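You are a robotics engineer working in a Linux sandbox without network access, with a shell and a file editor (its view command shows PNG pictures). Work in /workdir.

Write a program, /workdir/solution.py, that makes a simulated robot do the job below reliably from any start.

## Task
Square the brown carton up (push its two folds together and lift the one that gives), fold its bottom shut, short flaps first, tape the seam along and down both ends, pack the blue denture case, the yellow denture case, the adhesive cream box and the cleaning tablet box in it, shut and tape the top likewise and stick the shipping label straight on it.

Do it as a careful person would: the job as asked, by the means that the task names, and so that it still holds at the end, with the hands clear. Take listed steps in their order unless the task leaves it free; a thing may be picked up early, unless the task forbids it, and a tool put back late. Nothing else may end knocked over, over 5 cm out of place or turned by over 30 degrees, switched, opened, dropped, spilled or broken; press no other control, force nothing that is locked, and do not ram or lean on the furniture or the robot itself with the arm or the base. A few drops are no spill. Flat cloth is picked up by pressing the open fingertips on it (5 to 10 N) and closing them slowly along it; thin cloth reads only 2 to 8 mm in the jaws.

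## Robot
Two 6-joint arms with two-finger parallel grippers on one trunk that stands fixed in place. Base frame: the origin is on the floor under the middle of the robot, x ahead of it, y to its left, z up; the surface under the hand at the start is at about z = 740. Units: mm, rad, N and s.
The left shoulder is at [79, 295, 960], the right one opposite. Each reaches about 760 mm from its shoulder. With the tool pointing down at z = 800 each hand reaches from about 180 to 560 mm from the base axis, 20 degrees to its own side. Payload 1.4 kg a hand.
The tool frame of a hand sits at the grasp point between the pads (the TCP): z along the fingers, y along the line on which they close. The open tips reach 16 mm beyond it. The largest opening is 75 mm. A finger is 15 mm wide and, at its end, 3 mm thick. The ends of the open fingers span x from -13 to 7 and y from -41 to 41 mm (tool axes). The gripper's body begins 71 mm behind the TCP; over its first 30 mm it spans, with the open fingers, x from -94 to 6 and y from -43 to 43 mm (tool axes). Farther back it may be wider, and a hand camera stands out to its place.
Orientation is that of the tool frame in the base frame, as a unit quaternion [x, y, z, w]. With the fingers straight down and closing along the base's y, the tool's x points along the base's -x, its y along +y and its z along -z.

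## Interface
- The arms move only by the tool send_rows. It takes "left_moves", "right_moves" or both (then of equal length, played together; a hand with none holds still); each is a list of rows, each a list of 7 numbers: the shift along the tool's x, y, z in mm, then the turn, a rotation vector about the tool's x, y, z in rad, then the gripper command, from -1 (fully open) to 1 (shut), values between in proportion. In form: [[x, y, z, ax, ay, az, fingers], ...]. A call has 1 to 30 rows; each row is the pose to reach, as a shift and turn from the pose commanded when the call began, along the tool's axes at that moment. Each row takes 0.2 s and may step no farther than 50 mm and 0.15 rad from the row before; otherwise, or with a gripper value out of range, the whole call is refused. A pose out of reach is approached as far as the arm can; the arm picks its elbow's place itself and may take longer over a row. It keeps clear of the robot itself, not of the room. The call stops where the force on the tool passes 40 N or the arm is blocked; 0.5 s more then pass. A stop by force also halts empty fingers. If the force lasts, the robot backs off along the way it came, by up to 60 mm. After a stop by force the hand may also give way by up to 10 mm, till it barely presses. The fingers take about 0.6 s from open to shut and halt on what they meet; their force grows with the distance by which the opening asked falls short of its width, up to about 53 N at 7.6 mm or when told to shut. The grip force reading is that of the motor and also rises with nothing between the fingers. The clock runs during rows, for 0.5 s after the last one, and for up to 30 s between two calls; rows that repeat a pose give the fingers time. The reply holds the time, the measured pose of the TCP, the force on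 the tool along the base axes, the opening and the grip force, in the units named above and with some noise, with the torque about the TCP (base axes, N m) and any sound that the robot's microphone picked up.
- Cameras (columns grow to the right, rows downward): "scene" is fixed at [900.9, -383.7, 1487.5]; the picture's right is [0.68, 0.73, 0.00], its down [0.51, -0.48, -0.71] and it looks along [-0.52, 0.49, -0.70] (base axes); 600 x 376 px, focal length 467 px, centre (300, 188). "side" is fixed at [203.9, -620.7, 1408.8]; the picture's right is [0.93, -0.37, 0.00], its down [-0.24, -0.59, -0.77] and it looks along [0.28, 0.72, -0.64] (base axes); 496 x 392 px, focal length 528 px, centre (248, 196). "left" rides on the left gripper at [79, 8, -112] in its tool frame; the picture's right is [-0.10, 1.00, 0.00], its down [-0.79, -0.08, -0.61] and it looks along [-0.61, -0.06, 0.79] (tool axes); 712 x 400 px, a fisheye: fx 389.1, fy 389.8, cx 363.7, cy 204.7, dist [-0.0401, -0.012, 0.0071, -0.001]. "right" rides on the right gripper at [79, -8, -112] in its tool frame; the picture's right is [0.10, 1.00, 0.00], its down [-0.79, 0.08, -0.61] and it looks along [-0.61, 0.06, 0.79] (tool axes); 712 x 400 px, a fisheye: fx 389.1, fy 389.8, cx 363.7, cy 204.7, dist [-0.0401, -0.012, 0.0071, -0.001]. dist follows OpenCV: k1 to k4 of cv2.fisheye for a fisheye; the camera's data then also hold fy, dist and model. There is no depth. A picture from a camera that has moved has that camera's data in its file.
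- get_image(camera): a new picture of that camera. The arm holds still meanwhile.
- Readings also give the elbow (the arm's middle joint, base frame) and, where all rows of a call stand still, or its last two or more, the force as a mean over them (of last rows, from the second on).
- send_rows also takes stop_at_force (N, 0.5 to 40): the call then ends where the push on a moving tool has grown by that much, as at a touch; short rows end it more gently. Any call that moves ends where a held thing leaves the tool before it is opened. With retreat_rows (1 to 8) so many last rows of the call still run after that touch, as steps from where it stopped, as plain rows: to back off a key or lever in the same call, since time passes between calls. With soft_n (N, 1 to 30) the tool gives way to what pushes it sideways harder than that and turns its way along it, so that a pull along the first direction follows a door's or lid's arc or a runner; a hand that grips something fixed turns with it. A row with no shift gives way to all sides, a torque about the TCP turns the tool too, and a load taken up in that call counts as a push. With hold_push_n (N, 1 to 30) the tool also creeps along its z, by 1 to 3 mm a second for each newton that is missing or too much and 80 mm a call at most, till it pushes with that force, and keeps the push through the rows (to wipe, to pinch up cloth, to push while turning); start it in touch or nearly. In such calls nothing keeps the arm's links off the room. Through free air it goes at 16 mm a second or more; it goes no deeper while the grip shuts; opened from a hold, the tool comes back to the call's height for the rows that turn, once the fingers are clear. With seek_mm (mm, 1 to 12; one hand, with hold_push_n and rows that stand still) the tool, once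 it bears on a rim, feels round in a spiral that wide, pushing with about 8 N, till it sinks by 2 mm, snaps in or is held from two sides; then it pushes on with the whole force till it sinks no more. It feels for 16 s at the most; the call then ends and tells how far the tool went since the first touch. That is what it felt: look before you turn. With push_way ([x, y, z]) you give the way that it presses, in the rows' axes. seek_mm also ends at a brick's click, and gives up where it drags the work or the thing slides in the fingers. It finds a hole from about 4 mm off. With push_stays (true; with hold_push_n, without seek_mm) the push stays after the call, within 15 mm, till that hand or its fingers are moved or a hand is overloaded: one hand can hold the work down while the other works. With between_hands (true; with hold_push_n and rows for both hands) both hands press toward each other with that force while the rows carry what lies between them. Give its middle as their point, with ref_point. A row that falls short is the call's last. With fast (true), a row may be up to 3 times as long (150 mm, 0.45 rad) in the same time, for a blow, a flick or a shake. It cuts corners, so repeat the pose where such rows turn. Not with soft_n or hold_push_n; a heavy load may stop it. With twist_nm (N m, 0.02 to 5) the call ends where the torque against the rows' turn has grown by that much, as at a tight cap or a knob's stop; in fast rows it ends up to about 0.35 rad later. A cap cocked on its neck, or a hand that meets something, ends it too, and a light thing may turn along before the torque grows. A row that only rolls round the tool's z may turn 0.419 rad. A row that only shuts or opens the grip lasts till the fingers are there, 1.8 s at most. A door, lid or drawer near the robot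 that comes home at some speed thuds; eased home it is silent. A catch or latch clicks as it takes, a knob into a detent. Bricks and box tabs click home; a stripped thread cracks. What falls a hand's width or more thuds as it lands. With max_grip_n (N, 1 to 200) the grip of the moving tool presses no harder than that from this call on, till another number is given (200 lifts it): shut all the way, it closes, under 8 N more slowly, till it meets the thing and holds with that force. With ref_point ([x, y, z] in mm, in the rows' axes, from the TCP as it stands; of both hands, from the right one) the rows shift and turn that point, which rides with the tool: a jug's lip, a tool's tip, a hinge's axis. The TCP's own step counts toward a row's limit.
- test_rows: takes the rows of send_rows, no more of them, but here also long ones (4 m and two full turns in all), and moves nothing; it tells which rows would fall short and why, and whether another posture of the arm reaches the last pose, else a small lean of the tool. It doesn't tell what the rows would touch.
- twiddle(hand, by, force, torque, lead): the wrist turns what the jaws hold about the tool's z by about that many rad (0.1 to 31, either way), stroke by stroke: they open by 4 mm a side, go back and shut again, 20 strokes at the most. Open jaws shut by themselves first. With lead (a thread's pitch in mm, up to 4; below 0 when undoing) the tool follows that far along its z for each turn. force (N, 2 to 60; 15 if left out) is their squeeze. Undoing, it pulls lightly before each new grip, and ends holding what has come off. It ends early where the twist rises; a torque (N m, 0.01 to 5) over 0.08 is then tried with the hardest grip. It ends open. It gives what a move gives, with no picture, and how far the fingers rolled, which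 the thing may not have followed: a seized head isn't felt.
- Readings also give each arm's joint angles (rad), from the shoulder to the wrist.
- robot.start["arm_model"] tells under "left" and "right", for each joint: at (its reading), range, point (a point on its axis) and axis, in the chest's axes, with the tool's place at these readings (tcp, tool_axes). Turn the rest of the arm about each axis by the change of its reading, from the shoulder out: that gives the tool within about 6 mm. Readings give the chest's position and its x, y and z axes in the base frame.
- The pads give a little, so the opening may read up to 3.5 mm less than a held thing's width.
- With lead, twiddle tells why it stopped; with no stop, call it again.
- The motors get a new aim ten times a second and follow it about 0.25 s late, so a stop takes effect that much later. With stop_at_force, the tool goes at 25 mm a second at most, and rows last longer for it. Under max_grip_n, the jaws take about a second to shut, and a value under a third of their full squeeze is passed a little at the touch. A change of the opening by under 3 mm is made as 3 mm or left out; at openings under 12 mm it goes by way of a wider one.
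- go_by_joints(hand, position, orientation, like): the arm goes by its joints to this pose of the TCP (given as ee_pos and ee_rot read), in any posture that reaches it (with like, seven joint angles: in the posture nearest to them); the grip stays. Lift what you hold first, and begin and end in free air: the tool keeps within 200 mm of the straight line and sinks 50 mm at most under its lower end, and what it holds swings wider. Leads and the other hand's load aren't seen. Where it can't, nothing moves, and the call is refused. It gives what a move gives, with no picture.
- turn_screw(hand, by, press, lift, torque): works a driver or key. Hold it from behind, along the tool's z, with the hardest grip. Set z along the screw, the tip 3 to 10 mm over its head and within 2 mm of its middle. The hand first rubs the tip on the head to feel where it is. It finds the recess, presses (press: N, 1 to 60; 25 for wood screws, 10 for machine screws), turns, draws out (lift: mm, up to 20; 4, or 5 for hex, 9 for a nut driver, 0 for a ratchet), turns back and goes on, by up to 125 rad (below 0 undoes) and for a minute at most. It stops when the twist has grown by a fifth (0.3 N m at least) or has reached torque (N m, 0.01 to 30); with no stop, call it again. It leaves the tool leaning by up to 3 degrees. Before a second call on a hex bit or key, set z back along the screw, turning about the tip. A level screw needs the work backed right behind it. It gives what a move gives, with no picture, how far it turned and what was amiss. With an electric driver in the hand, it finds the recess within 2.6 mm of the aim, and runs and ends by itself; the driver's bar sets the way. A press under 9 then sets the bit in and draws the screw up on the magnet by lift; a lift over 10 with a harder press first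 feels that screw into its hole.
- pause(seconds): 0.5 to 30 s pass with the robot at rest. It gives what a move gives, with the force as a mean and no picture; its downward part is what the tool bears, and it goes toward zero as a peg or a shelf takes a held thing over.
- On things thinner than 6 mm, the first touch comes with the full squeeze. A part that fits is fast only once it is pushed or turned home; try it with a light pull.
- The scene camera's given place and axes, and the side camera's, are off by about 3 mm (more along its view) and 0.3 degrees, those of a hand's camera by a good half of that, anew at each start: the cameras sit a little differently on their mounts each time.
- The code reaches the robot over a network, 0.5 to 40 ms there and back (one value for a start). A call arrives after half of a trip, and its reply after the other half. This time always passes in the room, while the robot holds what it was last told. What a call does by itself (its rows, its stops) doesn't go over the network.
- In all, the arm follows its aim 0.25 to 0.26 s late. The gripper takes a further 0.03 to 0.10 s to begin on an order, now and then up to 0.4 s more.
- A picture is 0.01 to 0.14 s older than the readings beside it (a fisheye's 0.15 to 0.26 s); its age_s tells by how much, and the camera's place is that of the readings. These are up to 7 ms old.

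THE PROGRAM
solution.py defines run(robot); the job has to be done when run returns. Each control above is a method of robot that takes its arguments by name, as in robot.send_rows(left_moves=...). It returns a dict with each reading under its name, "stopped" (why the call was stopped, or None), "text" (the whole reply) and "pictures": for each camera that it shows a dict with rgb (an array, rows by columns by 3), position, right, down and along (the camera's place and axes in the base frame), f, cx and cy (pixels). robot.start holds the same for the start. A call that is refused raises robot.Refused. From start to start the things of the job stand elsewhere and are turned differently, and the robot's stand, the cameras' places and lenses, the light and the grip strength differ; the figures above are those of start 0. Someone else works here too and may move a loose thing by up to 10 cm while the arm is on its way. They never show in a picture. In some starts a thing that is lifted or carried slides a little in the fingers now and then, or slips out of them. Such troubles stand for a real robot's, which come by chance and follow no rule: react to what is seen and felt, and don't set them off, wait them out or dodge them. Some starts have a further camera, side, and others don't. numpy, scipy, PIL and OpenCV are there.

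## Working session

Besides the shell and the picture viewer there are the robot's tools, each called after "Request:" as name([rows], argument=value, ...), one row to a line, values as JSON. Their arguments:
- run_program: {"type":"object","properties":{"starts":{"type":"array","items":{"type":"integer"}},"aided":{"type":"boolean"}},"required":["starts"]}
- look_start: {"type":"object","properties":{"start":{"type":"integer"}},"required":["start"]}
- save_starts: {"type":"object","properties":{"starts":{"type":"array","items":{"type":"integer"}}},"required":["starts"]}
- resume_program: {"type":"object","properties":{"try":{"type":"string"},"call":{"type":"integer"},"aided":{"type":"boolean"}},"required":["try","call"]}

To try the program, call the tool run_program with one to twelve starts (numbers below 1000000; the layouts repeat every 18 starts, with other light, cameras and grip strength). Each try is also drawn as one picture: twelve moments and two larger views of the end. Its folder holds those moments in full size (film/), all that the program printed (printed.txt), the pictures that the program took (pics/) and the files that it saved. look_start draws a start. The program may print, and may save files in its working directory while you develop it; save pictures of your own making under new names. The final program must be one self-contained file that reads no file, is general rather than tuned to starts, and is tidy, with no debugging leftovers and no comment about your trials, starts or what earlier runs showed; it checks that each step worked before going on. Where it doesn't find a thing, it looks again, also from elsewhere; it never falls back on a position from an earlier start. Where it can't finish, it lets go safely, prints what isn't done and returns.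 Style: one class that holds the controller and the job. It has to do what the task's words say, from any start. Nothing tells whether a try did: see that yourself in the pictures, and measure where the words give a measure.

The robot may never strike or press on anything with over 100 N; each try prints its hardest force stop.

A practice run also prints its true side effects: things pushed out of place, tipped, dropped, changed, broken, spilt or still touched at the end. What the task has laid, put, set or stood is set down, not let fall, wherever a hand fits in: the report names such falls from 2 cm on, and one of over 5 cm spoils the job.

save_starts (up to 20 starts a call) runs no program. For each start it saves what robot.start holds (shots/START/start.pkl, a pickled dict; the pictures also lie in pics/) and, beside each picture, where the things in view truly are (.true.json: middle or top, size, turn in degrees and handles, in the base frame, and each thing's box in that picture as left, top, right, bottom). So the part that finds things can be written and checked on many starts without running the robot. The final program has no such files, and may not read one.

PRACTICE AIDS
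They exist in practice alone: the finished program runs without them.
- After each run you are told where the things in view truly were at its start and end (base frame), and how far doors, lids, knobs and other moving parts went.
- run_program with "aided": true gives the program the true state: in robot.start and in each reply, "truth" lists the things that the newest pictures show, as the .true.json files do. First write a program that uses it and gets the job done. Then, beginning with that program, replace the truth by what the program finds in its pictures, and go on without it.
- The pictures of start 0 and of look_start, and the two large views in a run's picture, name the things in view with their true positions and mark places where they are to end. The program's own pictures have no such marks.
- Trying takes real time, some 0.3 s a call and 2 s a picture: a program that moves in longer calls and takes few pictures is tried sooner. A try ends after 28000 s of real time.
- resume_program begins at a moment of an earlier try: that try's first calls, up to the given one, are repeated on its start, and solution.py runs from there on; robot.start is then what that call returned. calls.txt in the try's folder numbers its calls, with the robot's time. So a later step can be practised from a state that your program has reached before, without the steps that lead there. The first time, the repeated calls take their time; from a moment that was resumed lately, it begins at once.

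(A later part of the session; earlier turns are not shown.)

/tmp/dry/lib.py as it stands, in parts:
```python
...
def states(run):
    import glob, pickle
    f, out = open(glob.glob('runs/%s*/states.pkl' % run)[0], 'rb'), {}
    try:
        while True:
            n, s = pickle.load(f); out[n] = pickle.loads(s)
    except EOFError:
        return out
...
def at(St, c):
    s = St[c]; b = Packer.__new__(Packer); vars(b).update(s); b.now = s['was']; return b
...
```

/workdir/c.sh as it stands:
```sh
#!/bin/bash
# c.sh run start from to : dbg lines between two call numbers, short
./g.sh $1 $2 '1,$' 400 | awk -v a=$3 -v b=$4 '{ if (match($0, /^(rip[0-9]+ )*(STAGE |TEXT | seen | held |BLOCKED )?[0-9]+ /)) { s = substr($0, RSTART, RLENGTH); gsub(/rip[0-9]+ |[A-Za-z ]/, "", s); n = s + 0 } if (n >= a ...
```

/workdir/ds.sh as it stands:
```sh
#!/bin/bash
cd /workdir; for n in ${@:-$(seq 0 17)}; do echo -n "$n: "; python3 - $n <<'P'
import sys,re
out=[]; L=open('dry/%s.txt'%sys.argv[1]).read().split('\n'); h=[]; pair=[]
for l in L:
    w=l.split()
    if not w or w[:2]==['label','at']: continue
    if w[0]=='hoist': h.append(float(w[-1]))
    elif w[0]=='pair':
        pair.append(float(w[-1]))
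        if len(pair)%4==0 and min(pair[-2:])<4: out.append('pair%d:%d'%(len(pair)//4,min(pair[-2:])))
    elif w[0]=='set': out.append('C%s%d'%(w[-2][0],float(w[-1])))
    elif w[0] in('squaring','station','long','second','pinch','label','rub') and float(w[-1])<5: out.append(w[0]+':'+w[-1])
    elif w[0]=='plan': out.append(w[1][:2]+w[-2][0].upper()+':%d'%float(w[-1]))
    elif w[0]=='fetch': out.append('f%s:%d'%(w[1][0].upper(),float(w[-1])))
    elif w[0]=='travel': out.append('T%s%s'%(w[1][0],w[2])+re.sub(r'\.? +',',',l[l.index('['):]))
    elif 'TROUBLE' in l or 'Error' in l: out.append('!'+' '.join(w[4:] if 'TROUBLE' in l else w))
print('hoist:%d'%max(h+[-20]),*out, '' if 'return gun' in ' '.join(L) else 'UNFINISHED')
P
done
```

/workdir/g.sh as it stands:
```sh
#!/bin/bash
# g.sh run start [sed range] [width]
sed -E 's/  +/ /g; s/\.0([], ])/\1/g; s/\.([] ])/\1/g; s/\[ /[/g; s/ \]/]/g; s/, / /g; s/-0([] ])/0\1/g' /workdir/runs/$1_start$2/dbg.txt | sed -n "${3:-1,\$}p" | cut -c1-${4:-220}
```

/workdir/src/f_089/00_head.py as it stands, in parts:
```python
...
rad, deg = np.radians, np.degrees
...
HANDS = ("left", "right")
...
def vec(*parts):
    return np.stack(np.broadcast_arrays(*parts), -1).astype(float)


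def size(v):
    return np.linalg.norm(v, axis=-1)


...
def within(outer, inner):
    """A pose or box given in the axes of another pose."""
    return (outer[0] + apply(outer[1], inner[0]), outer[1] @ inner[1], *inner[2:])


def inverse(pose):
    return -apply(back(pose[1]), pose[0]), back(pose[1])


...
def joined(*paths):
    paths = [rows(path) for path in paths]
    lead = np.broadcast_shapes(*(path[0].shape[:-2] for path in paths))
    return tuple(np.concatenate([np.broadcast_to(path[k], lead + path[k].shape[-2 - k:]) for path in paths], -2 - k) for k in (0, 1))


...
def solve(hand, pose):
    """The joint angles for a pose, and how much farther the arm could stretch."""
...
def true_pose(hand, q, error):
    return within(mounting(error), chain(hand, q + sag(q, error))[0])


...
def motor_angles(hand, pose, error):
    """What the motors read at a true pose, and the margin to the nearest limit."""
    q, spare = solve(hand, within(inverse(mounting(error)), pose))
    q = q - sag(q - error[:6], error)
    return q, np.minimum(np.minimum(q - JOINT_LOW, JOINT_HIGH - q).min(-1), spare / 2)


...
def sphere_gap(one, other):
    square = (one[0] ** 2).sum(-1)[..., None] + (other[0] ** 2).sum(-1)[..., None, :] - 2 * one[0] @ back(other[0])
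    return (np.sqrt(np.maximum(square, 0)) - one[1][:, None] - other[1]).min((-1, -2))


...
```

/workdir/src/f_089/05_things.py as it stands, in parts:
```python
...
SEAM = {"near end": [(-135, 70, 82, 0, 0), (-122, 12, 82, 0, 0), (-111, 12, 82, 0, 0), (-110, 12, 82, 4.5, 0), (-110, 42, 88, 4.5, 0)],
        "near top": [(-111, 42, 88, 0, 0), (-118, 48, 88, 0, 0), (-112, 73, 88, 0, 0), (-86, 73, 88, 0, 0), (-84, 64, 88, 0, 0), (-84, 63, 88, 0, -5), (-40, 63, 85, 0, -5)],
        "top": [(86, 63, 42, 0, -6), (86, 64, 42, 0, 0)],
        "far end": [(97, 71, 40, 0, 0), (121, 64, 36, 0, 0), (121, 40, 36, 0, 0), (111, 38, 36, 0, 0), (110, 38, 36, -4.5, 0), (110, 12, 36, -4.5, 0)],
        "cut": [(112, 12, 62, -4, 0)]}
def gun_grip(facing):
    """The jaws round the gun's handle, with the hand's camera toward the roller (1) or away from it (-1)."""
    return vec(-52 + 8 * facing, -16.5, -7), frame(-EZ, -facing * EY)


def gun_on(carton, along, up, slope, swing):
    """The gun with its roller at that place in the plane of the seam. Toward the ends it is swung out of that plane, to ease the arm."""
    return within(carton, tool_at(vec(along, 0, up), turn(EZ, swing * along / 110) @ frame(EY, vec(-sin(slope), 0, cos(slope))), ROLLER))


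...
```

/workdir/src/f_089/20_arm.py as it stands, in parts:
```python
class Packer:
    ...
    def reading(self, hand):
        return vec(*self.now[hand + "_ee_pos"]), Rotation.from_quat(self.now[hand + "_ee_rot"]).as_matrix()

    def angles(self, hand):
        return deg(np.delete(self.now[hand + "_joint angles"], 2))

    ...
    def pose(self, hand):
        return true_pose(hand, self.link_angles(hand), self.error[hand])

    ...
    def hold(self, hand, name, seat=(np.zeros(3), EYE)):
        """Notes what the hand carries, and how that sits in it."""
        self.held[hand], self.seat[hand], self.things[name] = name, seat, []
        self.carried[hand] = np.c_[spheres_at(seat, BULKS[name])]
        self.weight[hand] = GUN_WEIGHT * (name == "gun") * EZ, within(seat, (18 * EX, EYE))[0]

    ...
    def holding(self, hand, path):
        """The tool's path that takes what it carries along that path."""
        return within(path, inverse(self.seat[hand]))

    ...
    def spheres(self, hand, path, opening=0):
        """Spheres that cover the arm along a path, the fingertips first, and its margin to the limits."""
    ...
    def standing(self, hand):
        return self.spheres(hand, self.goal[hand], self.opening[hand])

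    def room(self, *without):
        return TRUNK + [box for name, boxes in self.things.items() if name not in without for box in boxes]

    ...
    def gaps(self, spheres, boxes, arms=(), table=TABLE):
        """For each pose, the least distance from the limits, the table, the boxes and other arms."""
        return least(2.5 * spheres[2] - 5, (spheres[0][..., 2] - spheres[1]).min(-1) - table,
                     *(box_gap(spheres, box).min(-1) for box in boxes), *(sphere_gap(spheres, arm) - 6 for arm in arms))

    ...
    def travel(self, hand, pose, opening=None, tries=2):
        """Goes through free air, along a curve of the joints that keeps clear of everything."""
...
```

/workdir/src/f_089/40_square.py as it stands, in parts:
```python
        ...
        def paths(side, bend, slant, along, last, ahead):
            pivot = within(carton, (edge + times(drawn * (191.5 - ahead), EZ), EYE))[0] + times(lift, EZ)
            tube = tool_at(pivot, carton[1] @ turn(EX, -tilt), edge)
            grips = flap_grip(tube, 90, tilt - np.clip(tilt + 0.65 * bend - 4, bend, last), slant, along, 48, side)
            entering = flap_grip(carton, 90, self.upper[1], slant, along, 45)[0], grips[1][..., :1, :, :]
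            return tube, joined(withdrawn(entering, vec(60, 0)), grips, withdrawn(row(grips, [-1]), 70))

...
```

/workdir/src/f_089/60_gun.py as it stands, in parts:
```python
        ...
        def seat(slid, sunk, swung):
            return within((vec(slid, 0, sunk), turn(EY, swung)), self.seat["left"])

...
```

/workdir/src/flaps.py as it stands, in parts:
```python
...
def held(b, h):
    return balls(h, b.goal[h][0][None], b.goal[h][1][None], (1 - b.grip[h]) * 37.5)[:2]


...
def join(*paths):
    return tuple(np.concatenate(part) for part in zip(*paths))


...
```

```bash
cd /workdir; python3 dg.py 089 | cut -c1-900; ./ds.sh
```

```text
== 76 (L4): Sq91 G146 Up168 |L191 sh191 mv191 sp209 lo253 ho308 g330 t343 <2/2/8/2/1S> Tu440 Tu469 sp497 Y512 T542 mv542 T591 B621 mv621 B670 C700 C732 |L761 sh761 mv761 lo805 ho860 g882 t895 <2/3/8/2/3SSS> La993 rg1078 END1107
== 77 (L5): Sq90 {MOVED 138 brown carton [ -1. -14. 0.] 1 [291, 239]} G145 Up167 |L190 sh190 mv190 sp208 lo252 ho307 g329 t342 <2/3/8/2/1S> Tu439 Tu468 sp497 B512 T543 Y573 mv573 C619 |L647 sh647 mv647 lo691 ho746 g768 t781 <1/2S/2/2/8/2/3SSS> La909 rg993 END1022
== 78 (L6): Sq91 {MOVED 139 brown carton [ -1. -12. 0.] -1 [277, 239]} G146 Up168 |L191 sh191 mv191 sp210 lo252 ho308 g330 t344 <2/3/8/2/1S> Tu442 Tu472 sp501 T516 B546 Y577 C606 |L635 sh635 mv635 lo679 ho735 g757 t771 {791 left hand out of reach, approached as far as the arm can: row 1 (row 1} {BLOCKED 792 0.0} {803 left hand out of reach, approached as far as the arm can: row 10 (row } <1/2/2S/3/8/2/1S> La901 rg985 END1014
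== 79 (L7): Sq91 G147 Up169 |L192 sh192 mv192 sp210 lo254 ho309 g331 t344 <2/3/8/2/0S> Tu441 Tu470 sp498 T513 B542 mv542 B591 {603 heard: thud stopped in row 9 (left hand): the held thing left the tool} B620 Y650 mv650 {674 right hand out of reach, approached as far as the arm can: row 3 (row } {MISSED 74.9} Y692 {MISSED 74.9} {MOVED 702 yellow denture case [-14. -1. 0.] -7 [267, 68]} Y716 mv716 Y765 C795 |L824 sh824 mv824 lo868 ho923 g945 t958 {967 left hand out of reach, approached as far as the arm can: row 1 (row 1} {BLOCKED 968 0.0} <2/3/8/2/1S> La1055 
   !!1097 TROUBLE the left arm finds no way
   La1109 
   !!1149 TROUBLE the label isn't found
   La1160 
   !!1199 TROUBLE the label isn't found
   La1210 
   !!1249 TROUBLE the label isn't found
   
   !!1253 FAILED the left arm finds no way
   rg1253 END1282
== 80 (L8): Sq90 {MOVED 137 brown carton [ 0. -14. 0.] -1 [285, 236]} G144 Up166 |L189 sh189 mv189 sp208 lo252 ho307 g330 t343 {345 the right forearm leant on something, up to 19 N} {346 the right forearm leant on something, up to 23 N stopped in row 3 (lef} {347 the right forearm leant on something, up to 7 N} {353 the right forearm leant on something, up to 4 N} {BLOCKED 353 25.8} {354 the right forearm leant on something, up to 4 N} {BLOCKED 354 43.1} {355 the right forearm leant on something, up to 7 N} {BLOCKED 355 62.1} {356 the right forearm leant on something, up to 8 N} {BLOCKED 356 68.3} {357 the right forearm leant on something, up to 7 N} {BLOCKED 357 75.2} {358 the right forearm leant on something, up to 9 N} {BLOCKED 358 93.9} {359 the right forearm leant on something, up to 11 N} {BLOCKED 359 111.5} {360 the right forearm leant on something, up to 14 N} {BLOCKED 360 130.6}
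   !!408 TROUBLE the tape doesn't stick
   ho431 {BLOCKED 433 101.5} {BLOCKED 434 108.9} {BLOCKED 435 107.1} {BLOCKED 436 104.7} 
   !!444 TROUBLE the long flaps don't shut
   {449 right hand out of reach, approached as far as the arm can: row 6 (row } ho458 g480 t493 <2/3/8/2/0S> Tu591 Tu620 sp648 T663 Y693 B722 C753 |L781 sh781 mv781 lo826 |L882 lo882 ho914 g936 t949 <2/2/8/2/2SS> La1047 rg1130 END1159
== 83 (L11): Sq92 G147 Up169 |L192 sh192 mv192 sp212 lo254 ho309 g331 t345 <2/3/8/2/0S> Tu443 Tu472 sp501 Y516 mv516 {544 stopped in row 14 (left hand): the held thing left the tool; the comma} Y567 B597 B629 T659 mv659 {MISSED 75.0} T700 T732 C762 |L790 sh790 mv790 lo835 ho891 g913 t926 <2/2/8/2/2SSS> La1023 rg1106 END1135
== 84 (L12): Sq90 {MOVED 138 brown carton [ -4. -17. 0.] -2 [293, 242]} G146 Up168 {171 left hand out of reach, approached as far as the arm can: row 16 (row } {173 left hand out of reach, approached as far as the arm can: row 1 (row 1} {BLOCKED 173 0.0} {174 left hand out of reach, approached as far as the arm can: row 1 (row 1} 
   !!175 TROUBLE a flap isn't in the jaws
   {181 left hand out of reach, approached as far as the arm can: row 20 (row } Up190 {193 left hand out of reach, approached as far as the arm can: row 1 (row 1} {BLOCKED 194 0.0} {195 left hand out of reach, approached as far as the arm can: row 3 (row 3} 
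   !!196 TROUBLE a flap isn't in the jaws
   Up209 {212 left hand out of reach, approached as far as the arm can: row 16 (row } {214 left hand out of reach, approached as far as the arm can: row 1 (row 1} {BLOCKED 214 0.0} {215 left hand out of reach, approached as far as the arm can: row 1 (row 1} 
   !!216 TROUBLE a flap isn't in the jaws
   {220 left hand out of reach, approached as far as the arm can: row 7 (row 7} Up230 {233 left hand out of reach, approached as far as the arm can: row 18 (row } {235 left hand out of reach, approached as far as the arm can: row 1 (row 1} {BLOCKED 236 0.0} {237 left hand out of reach, approached as far as the arm can: row 2 (row 2} 
   !!238 TROUBLE a flap isn't in the jaws
   
   !!243 FAILED a flap isn't in the jaws
   rg243 END273
== 86 (L14): Sq91 G146 Up168 |L191 sh191 mv191 sp210 lo254 ho309 {BLOCKED 320 26.0} g328 t342 <1/3/1/3/8/2/1S> Tu469 Tu498 sp526 B541 Y572 T602 T635 C665 |L693 sh693 mv693 lo737 ho793 g815 t829 <2/3/8/2/1S> La927 rg1011 END1040
== 88 (L16): Sq91 {MOVED 139 brown carton [ -9. -18. 0.] 0 [282, 247]} G146 Up168 |L190 sh190 mv190 sp208 lo252 ho308 g330 t343 <2/3/8/1/1S> Tu441 Tu470 sp498 B513 Y542 T572 C601 |L629 sh629 mv629 lo673 ho728 g750 t763 <2/3/8/2/1SS> La861 rg945 END974
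== 89 (L17): Sq91 {BLOCKED 122 11.0 36.5} {BLOCKED 123 15.6 30.8} Sq135 {BLOCKED 161 8.5 26.0} G180 Up202 |L225 sh225 mv225 sp243 lo287 ho342 g364 t377 <2/2/8/2/0S> Tu474 Tu503 {MOVED 526 red tape gun [-10. 8. 0.] 0 [193, 448]} sp532 Y547 T577 B606 mv606 B655 C685 |L713 sh713 mv713 lo757 ho812 g834 t848 <2/2/8/2/1SS> La945 rg1028 END1057
0: hoist:13 Cr20 Tr-11[47,12,28.] yeL:-12 Cl25 yeL:-12 fL:2 clR:11 yeL:11 blL:-13 Cl25 blL:-3 fL:11 blL:11 adR:12 Cl25 
1: hoist:18 Cr19 yeL:1 Cl25 yeL:2 fL:9 yeL:11 clR:-21 clR:-21 fR:4 clR:12 blL:-35 blL:-35 fL:7 blL:11 adR:12 Cl25 
2: hoist:-5 Cr21 blL:6 yeL:5 clR:-11 Cl25 clR:12 adR:12 Cl25 
3: hoist:0 Cr20 blL:11 yeL:11 clL:-53 Cl25 clL:-36 fL:-10 clL:7 adR:-4 Cl25 adL:10 Cl25 
4: hoist:14 Cr20 yeR:7 clR:3 Cl24 clR:3 blL:-31 Cl25 blL:-31 fL:2 blL:11 adR:8 Cl25 Tl-3[33,8,27.] 
5: hoist:10 Cr21 blL:11 clR:7 yeL:-10 Cl25 yeL:0 fL:11 yeL:11 adR:12 Cl25 
6: hoist:-6 Cr20 clR:12 blL:11 yeL:10 adR:12 Cl25 
7: hoist:16 Cr21 pinch:-19.2 Tl-12[,45,-11,-9.] clR:12 blL:-20 Cl25 blL:-20 fL:9 blL:10 yeL:-55 yeL:-55 fL:0 yeR:11 adR:12 Cl25 Tl-4[45,-5,-5.] 
8: hoist:6 Cr20 clL:11 blL:10 yeL:10 adR:12 Cl25 label:-5.7 
9: hoist:10 Cr21 blL:-20 Cl25 blL:-20 fL:12 blL:11 clR:2 clR:2 fR:9 clR:12 yeL:-32 Cl25 yeL:-32 fL:4 yeL:11 adR:12 Cl25 
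10: hoist:10 Cr21 blL:11 clR:9 yeL:-6 Cl25 yeL:-5 fL:10 yeL:11 adR:12 Cl25 
11: hoist:4 Cr19 yeL:2 Cl25 yeL:3 blL:4 blL:4 clL:-10 Cl25 clL:-3 fL:12 clL:12 adR:12 Cl25 
12: hoist:-20 squaring:-18.1 Cl5 pinch:-19.6 Tr-5[46,-5,-5.] Tl-2[,42,-11,-11.] pinch:-1.2 clL:12 blL:11 yeL:11 adR:10 Cl25 long:3.6 Tr-9[45,9,22.] Tl0[25,-7,-7.] 
13: hoist:11 Cr19 blL:11 yeL:3 Cl25 yeL:0 fL:7 yeL:11 clR:-39 Cl25 clR:-18 fL:12 clL:-32 Cl25 clL:-32 fL:12 clR:-4 clR:-4 fL:12 clL:-32 Cl25 clL:11 adR:-11 Cl25 adL:-6 fR:3 adR:12 Cl25 
14: hoist:10 Cr21 blL:11 yeL:9 clR:-6 Cl25 clR:6 adR:12 Tl-7[15,11,28.] 
15: hoist:-11 squaring:-6.2 Cr21 blL:10 yeL:9 clR:-6 Cl25 clR:12 adR:11 Cl25 
16: hoist:12 Cr21 clR:12 blL:9 yeL:0 Cl25 yeL:10 adR:12 Cl25 
17: hoist:10 Cr22 clR:12 yeL:-6 Cl25 yeR:10 blL:-20 Cl25 blL:-20 fR:4 blR:11 adR:10 Cl25 Tr-11[45,12,27.] rub:-2.9 Tl-5[45,-5,-5.] 
```

```bash
cd /workdir && grep -h "out of reach" runs/089_start*/dbg.txt | cut -c1-330 | sed 's/out of reach, approached as far as the arm can//' | awk '!s[$3 substr($0,length($0)-60)]++' | head -12; grep -h "held\b.*roller" runs/089_start*/dbg.txt | awk '{printf "%s %s %s %s x%s r%s | ", $3,$4,$5,$6,$9,$11}'; echo; grep -H "^swing" runs/089_start*/dbg.txt | cut -c15-| tr '\n' ' '; ./c.sh 089 80 329 354 | cut -c1-220
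```

```text
TEXT 791 left hand : row 1 (row 1: the arm would meet the other arm; short by 6.0 mm and 0.0 rad)
TEXT 803 left hand : row 10 (row 10: the arm would meet the other arm; short by 18.0 mm and 0.017 rad)
TEXT 674 right hand : row 3 (row 3: the arm is stretched; short by 6.0 mm and 0.0 rad)
TEXT 967 left hand : row 1 (row 1: the arm would meet the other arm; short by 4.0 mm and 0.017 rad)
TEXT 449 right hand : row 6 (row 6: joint 4 at its end (1 is at the shoulder); short by 7.0 mm and 0.0 rad)
TEXT 171 left hand : row 16 (row 16: the arm would meet the robot's body; short by 7.0 mm and 0.052 rad)
TEXT 173 left hand : row 1 (row 1: the arm would meet the robot's body; short by 7.0 mm and 0.017 rad)
TEXT 174 left hand : row 1 (row 1: the arm would meet the robot's body; short by 5.0 mm and 0.017 rad)
TEXT 181 left hand : row 20 (row 20: the arm would meet the other arm; short by 6.0 mm and 0.07 rad)
TEXT 193 left hand : row 1 (row 1: the arm would meet the robot's body; short by 21.0 mm and 0.0 rad)
TEXT 195 left hand : row 3 (row 3: the arm would meet the robot's body; short by 6.0 mm and 0.0 rad)
TEXT 212 left hand : row 16 (row 16: the arm would meet the robot's body; short by 5.0 mm and 0.052 rad)
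1.1 q59 0.6 q93 x-0.2 r1.4 | 2.4 q58 0.0 q95 x-0.3 r1.7 | 0.4 q55 0.1 q95 x-1.3 r3.1 | -0.7 q56 0.2 q95 x1.2 r2.9 | 1.3 q56 0.0 q95 x0.0 r2.9 | 1.3 q57 -0.2 q95 x0.1 r-0.1 | 1.0 q58 0.3 q93 x1.5 r1.7 | 0.2 q58 0.0 q70 x-0.4 r1.2 | -0.4 q60 -0.2 q93 x-0.4 r5.9 | 2.4 q58 -0.3 q94 x-1.9 r4.1 | 5.3 q54 0.0 q0 x-1.8 r-65.8 | 1.2 q53 0.0 q0 x-6.5 r-65.2 | -2.6 q57 0.0 q12 x-6.1 r-70.2 | 0.0 q56 0.2 q95 x0.5 r3.5 | 1.1 q54 0.5 q95 x0.9 r6.1 | -4.3 q60 0.2 q95 x-0.6 r2.0 | 1.3 q56 0.1 q95 x-0.3 r3.6 | 0.4 q58 0.0 q91 x0.5 r-0.6 | -0.2 q59 0.0 q94 x0.4 r0.7 | 0.1 q56 0.1 q95 x0.4 r0.5 | -0.8 q59 0.1 q90 x1.0 r-3.6 | 0.8 q59 1.0 q90 x1.7 r-4.3 | -0.5 q59 0.6 q72 x2.6 r4.3 | 1.0 q60 0.7 q86 x1.6 r2.2 | 
 seen 330 carton q93 [377 68 857] 31 err [1 -3 2] [-1 -1 1] shear -0.2 +0 flaps [90 90 90 85] [0 0 0 16]
STAGE 330 524s take gun
 seen 333 gun q94 [1.3 -1.5 0.1]
338 at gun bbf=84 btf=16 [246 -385 87] t91 |l [-46 -15 -23] e [-2 1 0] 0 F [0 0 0]
STAGE 343 541s tape
TEXT 345 the right forearm leant on something up to 19 N
TEXT 346 the right forearm leant on something up to 23 N stopped in row 3 (left hand): the arm was blocked; the commanded pose is now the measured one
TEXT 347 the right forearm leant on something up to 7 N
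 held 352 5.3 q54 0 q0 true x -1.8 roller -65.8
 seen 352 carton q92 [389 55 858] 30 err [1 -2 1] [0 0 0] shear -0.1 -1 flaps [89 79 89 79] [1 1 1 2]
TEXT 353 the right forearm leant on something up to 4 N
BLOCKED 353 25.8
353 tape bbf=79 btf=10 Fbf=79 lbf=88 rbf=88 [0 -70 -1] |l [-89 -52 266] e [6 -5 33] 5 F [-1 -1 -2]
TEXT 354 the right forearm leant on something up to 4 N
BLOCKED 354 43.1
354 tape bbf=79 btf=10 Fbf=79 lbf=88 rbf=88 [0 -70 -1] |l [-83 -46 257] e [16 -4 51] 8 F [-1 -1 -3]
```

```bash
cd /workdir && cat t_w.py t_tr.py t_pic.py lib.py | head -90; sed -n 338,350p runs/089_start80/calls.txt | cut -c1-160; python3 t_pic.py 2 1 089_start80:349 089_start80:350 089_start80:351 089_start80:352
```

```text
"""t_w.py run hand calls...: nearest things to the arm"""
from t_dry import *
St=states(sys.argv[1]); h=sys.argv[2]
for c in map(int,sys.argv[3:]):
    b=at(St,c); o=b.now[h+'_opening']; print(c,'other %d'%sphere_gap(b.spheres(h,b.pose(h),o),b.standing(OTHER[h]))[0],end=' '); why(b,h,b.pose(h),o)
"""t_tr.py run call hand: replans the travel that ended with that call and prints gaps"""
from lib import *
def replay(run,n,hand,st=None):
    st=st or states(run); b=packer(); vars(b).update(st[n-1]); b.now={**b.now,**st[n-1]['was']}; target=st[n]['goal'][hand]; got=[]
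    b.things=st[n]['things']
    b.send=lambda paths,**o: got.append(paths[hand]) or True
    b.travel(hand,target,st[n]['opening'][hand]); p=got[0]; sp=b.spheres(hand,p,b.opening[hand]); car=b.at['carton']
    return b,p,b.gaps(sp,b.room()),((within(p,(TIP,EYE))[0]-car[0])@car[1]).round()
if __name__=='__main__':
    b,p,g,tips=replay(sys.argv[1],int(sys.argv[2]),sys.argv[3]); print(g.round()); print(*tips[-12:])
"""t_pic.py cols scale run:call[:x0,y0,x1,y1] ... pictures by call number"""
import sys,glob,cv2,numpy as np
ims=[]
for a in sys.argv[3:]:
    run,n,*crop=a.split(':'); calls=[int(l.split()[0]) for l in open('runs/%s/calls.txt'%run) if 'get_image' in l]
    im=cv2.imread(sorted(glob.glob('runs/%s/pics/*.png'%run),key=lambda p:int(p.split('/')[-1].split('_')[0]))[calls.index(int(n))-len(calls)])
    if crop:
        x0,y0,x1,y1=map(int,crop[0].split(',')); im=cv2.resize(im[y0:y1,x0:x1],None,fx=400/(y1-y0),fy=400/(y1-y0),interpolation=cv2.INTER_CUBIC)
    ims.append(im)
cols=int(sys.argv[1]); h,w=max(i.shape[0] for i in ims),max(i.shape[1] for i in ims); out=np.zeros((h*-(-len(ims)//cols),w*cols,3),np.uint8)
for k,i in enumerate(ims): out[k//cols*h:k//cols*h+i.shape[0],k%cols*w:k%cols*w+i.shape[1]]=i
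cv2.imwrite('v/a.png',cv2.resize(out,None,fx=float(sys.argv[2]),fy=float(sys.argv[2]),interpolation=cv2.INTER_AREA))
"""Loads the dev build for offline tests."""
import sys, subprocess, json
import fake
import solution as S
from solution import *
S.DBG = sys.stdout
def packer(s=5):
    return Packer(fake.Fake(s))
def views(run):
    import glob, pickle
    f, out = open(glob.glob('runs/%s/views.pkl' % run)[0], 'rb'), []
    try:
        while True:
            v = pickle.load(f); v['rgb'] = cv2.imdecode(v.pop('png'), 1); v['clear'] = cv2.imdecode(v['clear'], 0)
            v['planes'] = cv2.split(sharpened(v['rgb'])); out.append(v)
            v['T'] = {t['name'].replace('brown carton ', ''): t for t in v.pop('truth') or []}
    except EOFError:
        return out
def draw(v, boxes=(), scale=1):
    im = cv2.resize((v['rgb'] * (0.55 + 0.45 * v['clear'][..., None]) + (1 - v['clear'][..., None]) * vec(0, 0, 50)).astype(np.uint8), None, fx=scale, fy=scale, interpolation=cv2.INTER_CUBIC)
    for box in boxes:
        C = within(box[:2], (CORNERS * box[2], EYE))[0]
        for i in range(8):
            for k in (1, 2, 4):
                if not i & k: cv2.polylines(im, [(((to_pixels(v, np.linspace(C[i], C[i | k], 9)) + .5) * scale - .5).clip(-3000, 3000) * 8).astype(np.int32)], False, (0, 255, 0), 1, cv2.LINE_AA, 3)
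    return im
def states(run):
    import glob, pickle
    f, out = open(glob.glob('runs/%s*/states.pkl' % run)[0], 'rb'), {}
    try:
        while True:
            n, s = pickle.load(f); out[n] = pickle.loads(s)
    except EOFError:
        return out
def truth(s):
    import glob
    T = {}
    for f in glob.glob('shots/%d/pics/*.true.json' % s):
        t = json.load(open(f))
        for x in (t if isinstance(t, list) else t['things']): T[x['name'].replace('brown carton ', '')] = x
    return T
def flat_of(T):
    f = T['front bottom flap']; v = vec(*f['axis']) * (1, 1, 0); v = unit(v); u = np.cross(v, EZ); c = vec(*f['pivot']) + 48 * u - 70 * v; c[2] = 740
    return c, turn(EZ, heading(u))
def layout(s):
    import pickle
    b = packer(s); T = truth(s); flat = flat_of(T); b.bench = pickle.load(open('bench.pkl', 'rb'))[s]
    for n in GOODS: b.put(n, (vec(*T[n]['centre']), turn(EZ, T[n]['yaw'])))
    L = T['shipping label']; R = turn(EZ, L['yaw']); d = R[:, 1] * np.sign(R[:, 1] @ flat[1][:, 0])
    b.put('label', (vec(*L['centre']), turn(EZ, heading(d))))
    g = T.get('red tape gun'); b.put('gun', (vec(*g['centre']), turn(EZ, g['yaw'])) if g else within(b.bench, (vec(45, 282, 29), turn(EZ, 5))))
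    b.things.update({n: [within(b.bench, x)] for n, x in FURNITURE.items()})
    b.put_carton(lying(flat, 2))
    return b
def shot(s):
    import pickle
    return pickle.load(open('shots/%d/start.pkl' % s, 'rb'))
def sheet(ims, cols, path='v/a.png', scale=1):
    h, w = max(i.shape[0] for i in ims), max(i.shape[1] for i in ims); out = np.zeros((h * -(-len(ims) // cols), w * cols, 3), np.uint8)
    for k, i in enumerate(ims): out[k // cols * h:k // cols * h + i.shape[0], k % cols * w:k % cols * w + i.shape[1]] = i
    cv2.imwrite(path, cv2.resize(out[..., ::-1], None, fx=scale, fy=scale, interpolation=cv2.INTER_AREA))
def rect(view, pose, u=(-300, 700), v=(-700, 500), mm=3, z=0):
    U, V = np.meshgrid(np.arange(u[1], u[0], -mm), np.arange(v[1], v[0], -mm), indexing='ij')
338 537.1 s send_rows
339 538.8 s send_rows
340 539.5 s send_rows
341 540.2 s send_rows
342 541.0 s send_rows
343 541.7 s send_rows
344 564.6 s send_rows
345 569.5 s send_rows
346 571.1 s send_rows
347 571.9 s go_by_joints
348 572.9 s pause
349 572.9 s get_image
350 573.0 s get_image
```

View /workdir/v/a.png

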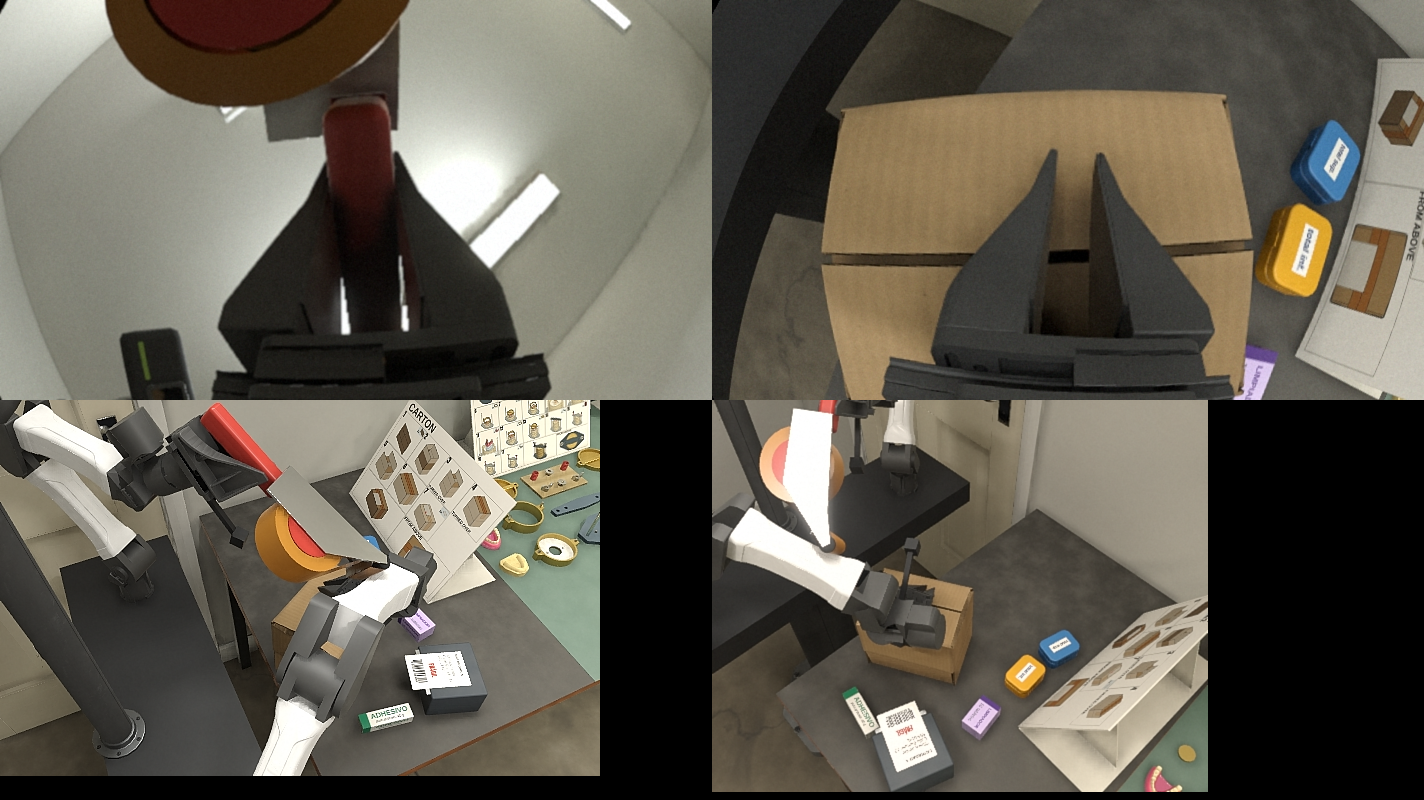

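```bash
cd /workdir && cat > t.py <<'E'
from t_dry import *
St=states('089_start80'); b=at(St,343)
target=b.holding('left',gun_on(b.at['carton'],*SEAM['near end'][0][:3],0)); got=[]
print(motor_angles('left',joined(b.goal['left'],target),b.error['left'])[0])
b.send=lambda paths,**o: got.append(paths['left']) or True
b.travel('left',target); p=got[0]; sp=b.spheres('left',p,0)
print(b.gaps(sp,b.room()).round()); print(sphere_gap(sp,b.standing('right')).round()); print(motor_angles('left',p,b.error['left'])[0][::3].round())
for c in 343,344,345,346,347: bb=at(St,c); print(c,bb.angles('left'),motor_angles('left',bb.goal['left'],bb.error['left'])[0])
E
python3 t.py; grep -n "travel" runs/089_start80/dbg.txt
```

```text
[[-43.4  10.5 134.4  30.9  91.6 109.6]
 [ 58.8 -32.7 140.8 -22.9  91.5   6.4]]
[17. 20. 22. 25. 27. 30. 28. 28. 29. 32. 37. 43. 49. 48. 47. 45. 44. 43. 41. 40. 38. 37. 36. 34. 33. 32. 31. 30. 30. 29. 29. 28. 28. 28. 28. 28. 28. 28. 28. 28. 28. 27. 27. 27.]
[257. 254. 251. 248. 245. 240. 236. 231. 227. 221. 210. 199. 180. 161. 142. 124. 103.  87.  70.  58.  46.  39.  38.  40.  45.  46.  42.  40.  42.  47.  52.  57.  52.  46.  41.  37.  35.  36.  39.
  44.  50.  54.  58.  63.]
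[[-42.   9. 134.  30.  92. 109.]
 [-39.   5. 131.  28.  93. 106.]
 [-35.  -1. 129.  24.  93. 103.]
 [-30.  -6. 126.  21.  93.  99.]
 [-24. -12. 123.  18.  92.  94.]
 [-18. -17. 120.  15.  91.  90.]
 [-11. -22. 118.  11.  88.  84.]
 [ -4. -25. 116.   8.  85.  78.]
 [  4. -28. 115.   5.  81.  71.]
 [ 12. -30. 116.   2.  78.  64.]
 [ 20. -31. 117.  -1.  75.  56.]
 [ 28. -32. 120.  -4.  74.  47.]
 [ 37. -32. 125.  -9.  75.  36.]
 [ 47. -32. 131. -14.  80.  23.]
 [ 56. -33. 138. -21.  88.  10.]]
343 [-43.6  10.5 134.2  31.2  91.5 110.1] [-43.4  10.5 134.4  30.9  91.6 109.6]
344 [ -4.  -25.3 116.5   8.7  85.1  78.7] [ 58.8 -32.7 140.8 -22.9  91.5   6.4]
345 [ 57.5 -38.5 135.9 -44.8  95.4   2. ] [ 58.8 -32.7 140.8 -22.9  91.5   6.4]
346 [ 58.4 -38.4 137.8 -49.   96.6  -0.2] [ 58.8 -32.7 140.8 -22.9  91.5   6.4]
347 [ 58.2 -38.8 137.5 -48.3  96.6  -1.9] [ 58.8 -32.7 140.8 -22.9  91.5   6.4]
228:travel left -33 [21. 13. 13.]
```

```bash
cd /workdir && cat > t_gs.py <<'E'
"""t_gs.py run a b: the gun's true seat (slide, pivot) for each call"""
from lib import *
def seat_err(b):
    T={t['name']:t for t in b.now.get('truth') or []}; t=T.get('red tape gun')
    if not t or b.held['left']!='gun': return None
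    f=np.sign(b.seat['left'][1][0,0]); g=within(b.pose('left'),inverse(gun_grip(f))); e0,e1=((vec(*p)-g[0])@g[1] for p in (t['centre'],t['handles'][0]))
    return vec(e1[0],e1[2],deg(np.arctan2(e0[2]-e1[2],e0[0]-e1[0])),b.now['left_grip_force'],f)
if __name__=='__main__':
  import glob
  for d in sorted(glob.glob('runs/%s*'%sys.argv[1])):
    St=states(d[5:]); out=[]; last=None
    for c in sorted(St):
        if St[c]['held']['left']!='gun': last=None; continue
        e=seat_err(at(St,c))
        if e is None: continue
        if last is None: out.append('\n   |%+d %dN z%d'%(e[4],e[3],e[1])); n=0
        n+=1
        if last is None or abs(e[2]-last[2])>2.5 or abs(e[0]-last[0])>4: out.append('%d(%d):%d,%d°'%(c,n,e[0],e[2])); last=e
    print(d[5:],''.join(o if o[0]=='\n' else ' '+o for o in out).replace('\n  ',''))
E
python3 t_gs.py 089; python3 t_gs.py 088
```

```text
089_start76  |-1 54N z-6 156(1):-91,0° |+1 54N z0 340(1):-93,0° |+1 54N z0 892(1):-92,0° |-1 54N z-6 1088(1):-91,0°
089_start77  |-1 50N z-3 155(1):-88,0° 162(8):-92,0° |+1 49N z-1 339(1):-97,0° 344(6):-92,0° 423(85):-98,0° |+1 50N z1 778(1):-94,0° 783(6):-89,0° 881(104):-94,0° |-1 49N z-3 1003(1):-92,0° 1009(7):-88,0°
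089_start78  |-1 58N z-4 156(1):-93,0° |+1 57N z1 341(1):-94,0° 345(5):-89,0° 427(87):-93,0° |+1 58N z1 768(1):-95,0° 772(5):-90,0° |-1 57N z-3 995(1):-91,0°
089_start79  |-1 57N z-6 157(1):-94,0° |+1 56N z0 341(1):-99,0° 345(5):-95,0° 427(87):-100,0° |+1 57N z1 955(1):-96,0° 959(5):-92,0° 1041(87):-97,0° |-1 57N z-3 1263(1):-95,0°
089_start80  |-1 51N z-10 154(1):-95,0° |+1 51N z0 340(1):-94,0° 344(5):-84,-22° 345(6):-88,-18° 346(7):-77,-14° 347(8):-84,-16° 359(20):-88,-16° 376(37):-88,-12° 383(44):-76,-13° 384(45):-84,-15° 390(51):-88,-17° 403(64):-82,-16° 411(72):-82,-19° 414(75):-81,-10° 415(76):-83,-4° 416(77):-82,-1° |+1 51N z0 490(1):-94,0° 495(6):-89,0° 574(85):-94,0° |+1 52N z-1 946(1):-94,0° 951(6):-89,0° 1030(85):-93,0° |-1 52N z-12 1140(1):-98,0°
089_start83  |-1 60N z-8 157(1):-94,0° 158(2):-105,-2° 161(5):-108,-7° 163(7):-106,-2° 165(9):-106,0° |+1 59N z0 342(1):-99,0° 424(83):-95,0° 426(85):-99,0° |+1 60N z0 923(1):-93,0° |-1 59N z-5 1116(1):-92,0°
089_start84  |-1 56N z-5 156(1):-89,0° 160(5):-88,-4° |-1 56N z-5 254(1):-89,0°
089_start86  |-1 58N z-5 156(1):-89,0° |+1 57N z0 339(1):-92,0° 438(100):-88,0° 455(117):-92,0° |+1 57N z-1 826(1):-93,0° |-1 58N z-4 1021(1):-90,0°
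089_start88  |-1 57N z-7 156(1):-92,0° 160(5):-88,0° |+1 58N z-1 340(1):-90,0° 425(86):-89,-3° |+1 58N z0 760(1):-87,0° |-1 58N z-3 955(1):-83,0° 959(5):-88,0°
089_start89  |-1 57N z-9 190(1):-91,0° |+1 57N z1 374(1):-95,0° 379(6):-89,0° 460(87):-93,0° |+1 57N z2 845(1):-94,0° 850(6):-87,0° 929(85):-92,0° |-1 56N z-5 1038(1):-89,0°
088_start48  |-1 56N z-8 182(1):-88,1° |+1 57N z0 368(1):-88,0° |+1 56N z0 1019(1):-91,0° 1023(5):-93,-5° 1024(6):-87,-4° 1098(80):-93,-3° 1099(81):-88,-3° |+1 57N z1 1148(1):-91,0° |-1 57N z-4 1393(1):-88,0°
088_start51  |-1 53N z-6 154(1):-88,0° |+1 52N z0 338(1):-92,0° 342(5):-90,-3° |+1 53N z-2 471(1):-93,0° 473(3):-92,-4° 476(6):-88,-3° 541(71):-82,-3° 559(89):-82,-8° 562(92):-82,-4° |+1 52N z0 914(1):-86,0° 982(69):-80,0° 984(71):-76,0° 992(79):-80,0° 996(83):-84,0° 999(86):-79,0° 1001(88):-86,0° |-1 52N z-7 1113(1):-89,0°
088_start56  |-1 58N z-6 154(1):-91,0° |+1 59N z0 340(1):-90,0° |+1 59N z-1 783(1):-90,0° 868(86):-88,-3° |-1 59N z-5 979(1):-87,0°
088_start57  |-1 60N z-4 155(1):-91,0° |+1 60N z0 338(1):-95,0° 343(6):-90,0° 424(87):-95,0° |+1 59N z0 810(1):-96,0° 815(6):-92,0° 899(90):-96,0° |-1 59N z-3 1006(1):-92,0°
088_start61  |-1 57N z-5 188(1):-94,0° |+1 57N z0 373(1):-94,0° 378(6):-92,3° |-1 57N z-6 514(1):-91,0°
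088_start63  |-1 51N z-6 154(1):-91,0° |+1 52N z0 340(1):-93,0° 346(7):-88,0° 426(87):-92,0° |+1 52N z0 934(1):-89,0° 1003(70):-81,0° 1005(72):-86,0° 1021(88):-90,0° |-1 52N z-4 1131(1):-90,0°
088_start67  |-1 54N z-4 154(1):-93,0° |+1 55N z1 341(1):-95,0° 345(5):-90,-3° |+1 54N z0 477(1):-89,0° 481(5):-85,0° 563(87):-89,0° |+1 55N z-1 1107(1):-91,0° 1111(5):-85,0° 1194(88):-89,0° |-1 55N z-3 1301(1):-91,0°
088_start71  |-1 58N z-8 154(1):-94,0° |+1 58N z-1 338(1):-94,0° 343(6):-89,0° 424(87):-93,0° |+1 57N z-2 814(1):-94,0° 883(70):-87,0° 884(71):-83,0° 888(75):-87,0° 890(77):-91,0° 895(82):-95,0° |+1 58N z0 942(1):-95,0° 947(6):-90,0° 1010(69):-84,0° 1017(76):-91,1° 1023(82):-95,1° |-1 58N z-6 1134(1):-91,0°
```

```bash
cd /workdir && cat > t.py <<'E'
from lib import *
for run,cs in (('089_start80',[343,344,345,346,347,348,408,418,419,420,421,422,423,424,430,431,432,433]),('089_start78',[789,790,791,792,793,802,803,804,805,870,876]),('089_start79',[966,967,968,969,1044])):
    St=states(run); print(run)
    for c in cs:
        b=at(St,c); print(' ',c,*[(b.sent[h][0]-b.reading(h)[0]).round() for h in HANDS],b.reading('right')[0].round(),vec(*b.now['right_contact_force']).round(),'gap %d'%sphere_gap(b.spheres('left',b.pose('left'),21),b.spheres('right',b.pose('right'),14))[0],
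          'cmd gap %d'%sphere_gap(*[b.spheres(h,true_pose(h,solve(h,b.sent[h])[0],b.error[h]),18) for h in HANDS])[0])
E
python3 t.py
```

```text
089_start80
  343 [18.  9. 16.] [ -7. -39. -71.] [378.  98. 919.] [-0.  2. 13.] gap 259 cmd gap 297
  344 [-7. -4. 58.] [ -7. -39. -71.] [378.  98. 919.] [-1.  2. 14.] gap 34 cmd gap 132
  345 [   4.  -49. -116.] [-17. -26. -70.] [389.  85. 919.] [ 2. -1. 14.] gap 9 cmd gap 32
  346 [  -7.  -62. -227.] [-20. -29. -85.] [391.  88. 934.] [-0. -0.  3.] gap 14 cmd gap 57
  347 [-1. -3. -2.] [-20. -29. -85.] [391.  88. 934.] [-0. -1.  3.] gap 18 cmd gap -2
  348 [-1. -3. -2.] [-20. -29. -85.] [391.  88. 934.] [-0. -2.  2.] gap 18 cmd gap -2
  408 [-4.  6. 45.] [-43. -10. -83.] [414.  69. 932.] [2. 1. 2.] gap 63 cmd gap 4
  418 [ -6.  -1. -15.] [-43. -10. -83.] [414.  69. 932.] [1. 1. 2.] gap 333 cmd gap 324
  419 [-1.  1. -2.] [-43.  -9. -83.] [414.  69. 932.] [-0.  1.  1.] gap 334 cmd gap 324
  420 [3. 4. 5.] [-43.  -9. -83.] [414.  69. 932.] [2. 0. 2.] gap 331 cmd gap 308
  421 [3. 4. 5.] [-43.  -9. -83.] [414.  69. 932.] [0. 1. 0.] gap 331 cmd gap 308
  422 [2. 2. 6.] [-43.  -9. -83.] [414.  69. 932.] [1. 0. 1.] gap 350 cmd gap 308
  423 [3. 2. 5.] [-47.  19. -74.] [425.  75. 983.] [-2. -0. -0.] gap 334 cmd gap 306
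  424 [3. 2. 5.] [-44.  50. -64.] [ 441.    6. 1058.] [-7. -1. -2.] gap 400 cmd gap 345
  430 [ 0. -3.  2.] [-30.  55.   1.] [ 361. -169. 1062.] [ 3. -1.  1.] gap 317 cmd gap 250
  431 [ 0. -3.  2.] [-30.  55.   1.] [ 361. -169. 1062.] [ 3. -1.  1.] gap 317 cmd gap 250
  432 [ 0. -3.  2.] [-46.  60. -67.] [ 463.   11. 1077.] [-10.   1.  -1.] gap 188 cmd gap 108
  433 [ 0. -3.  2.] [-51.  57. -60.] [ 465.   18. 1062.] [ 6. -1.  1.] gap 182 cmd gap 107
089_start78
  789 [ 0. -7. 50.] [-15. -37. -69.] [396.  87. 857.] [ 3.  2. 13.] gap 46 cmd gap 34
  790 [ 0. -6. 51.] [-15. -37. -69.] [396.  87. 857.] [ 2.  2. 14.] gap 43 cmd gap 29
  791 [ 3. -3. 56.] [-15. -37. -69.] [396.  87. 857.] [ 2.  2. 12.] gap 42 cmd gap 22
  792 [ 3. -5. 30.] [-15. -37. -69.] [396.  87. 857.] [ 2.  2. 12.] gap 42 cmd gap 44
  793 [ 6. -2. 50.] [-15. -37. -69.] [396.  87. 857.] [ 2.  2. 12.] gap 41 cmd gap 33
  802 [ 2.  2. -9.] [-15. -37. -69.] [396.  87. 857.] [ 3.  3. 13.] gap 9 cmd gap -6
  803 [-12. -16.  53.] [-15. -37. -69.] [396.  87. 857.] [ 2.  2. 13.] gap 45 cmd gap 3
  804 [ 2. -5. 29.] [-15. -37. -69.] [396.  87. 857.] [ 3.  2. 13.] gap 41 cmd gap 43
  805 [-1. -4. 40.] [-15. -37. -69.] [396.  87. 857.] [ 2.  2. 13.] gap 45 cmd gap 19
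  870 [ -2. -10.  27.] [-11. -27. -59.] [382.  46. 856.] [ 2. -0. 12.] gap 101 cmd gap 101
  876 [-17. -23.   9.] [-11. -27. -59.] [382.  46. 856.] [-0. -1. 14.] gap 87 cmd gap 60
089_start79
  966 [ 2. -8. 46.] [-14. -34. -67.] [454.  10. 860.] [ 2.  3. 13.] gap 40 cmd gap 12
  967 [ 1. -7. 50.] [-14. -34. -67.] [454.  10. 860.] [ 1.  4. 12.] gap 41 cmd gap 12
  968 [ 3. -4. 28.] [-14. -34. -67.] [454.  10. 860.] [ 1.  3. 12.] gap 38 cmd gap 44
  969 [ 3. -3. 37.] [-14. -34. -67.] [454.  10. 860.] [ 0.  3. 12.] gap 42 cmd gap 45
  1044 [13. -3.  6.] [ 1. -1. -1.] [ 477. -117.  909.] [-3.  0. -0.] gap 231 cmd gap 224
```

```bash
cd /workdir && cat > t.py <<'E'
from lib import *
import glob
def pair(A,B):
    g=size(A[0][0][:,None]-B[0][0][None])-A[1][:,None]-B[1]; k=np.unravel_index(g.argmin(),g.shape); return g.min(),k
def gaps(b):
    b.hold('left',None); cmd={h:b.spheres(h,true_pose(h,solve(h,b.sent[h])[0],0*b.error[h]),18) for h in HANDS}; 
    b.error={h:0*b.error[h] for h in HANDS}; cmd={h:b.spheres(h,b.sent[h],18) for h in HANDS}; act={h:b.spheres(h,b.reading(h),18) for h in HANDS}
    return pair(cmd['left'],cmd['right']),pair(cmd['left'],act['right'])
for run,cs in (('089_start78',[789,790,791,793,802,803]),('089_start79',[965,966,967,969])):
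    St=states(run); print(run)
    for c in cs: print(' ',c,*['%d (%d,%d)'%(g,*k) for g,k in gaps(at(St,c))])
for d in sorted(glob.glob('runs/08[89]*')):
    St=states(d[5:]); G=[(gaps(at(St,c)),c) for c in sorted(St) if St[c]['held']['left']=='gun' and St[c]['push']['right'][0].any()]
    if G: print(d[5:],*['%d: %d (%d,%d)'%(min(G,key=lambda g:g[0][j][0])[1],min(g[0][j] for g in G)[0],*min(g[0][j] for g in G)[1]) for j in (0,1)],end=' | ')
E
python3 t.py
```

```text
089_start78
  789 28 (1,55) 31 (0,54)
  790 26 (1,55) 31 (0,54)
  791 24 (3,55) 28 (2,54)
  793 30 (1,55) 31 (0,54)
  802 35 (3,53) 25 (22,47)
  803 26 (2,55) 24 (3,55)
089_start79
  965 24 (3,55) 25 (2,54)
  966 24 (3,55) 25 (2,54)
  967 25 (3,55) 26 (2,54)
  969 36 (0,54) 43 (0,54)
088_start48 1052: 72 (2,53) 1053: 25 (22,47) | 088_start51 948: 79 (0,54) 948: 69 (22,47) | 088_start56 801: 59 (2,53) 817: 29 (14,47) | 088_start57 828: 58 (3,54) 372: 16 (18,47) | 088_start61 406: 58 (2,53) 407: 26 (22,47) | 088_start63 952: 73 (2,54) 968: 47 (22,47) | 088_start67 1141: 51 (14,47) 1141: 10 (18,47) | 088_start71 839: 53 (1,50) 372: 38 (18,47) | 089_start76 909: 54 (3,54) 373: 34 (14,47) | 089_start77 825: 50 (3,54) 811: 26 (22,47) | 089_start78 791: 24 (3,55) 803: 24 (3,55) | 089_start79 961: 24 (3,55) 374: 19 (18,47) | 089_start80 405: 24 (0,54) 504: 39 (2,54) | 089_start83 941: 46 (3,54) 375: 16 (18,47) | 089_start86 843: 69 (2,54) 402: 47 (22,47) | 089_start88 777: 27 (2,53) 373: 0 (18,47) | 089_start89 857: 45 (3,50) 407: 30 (14,47) | 
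```

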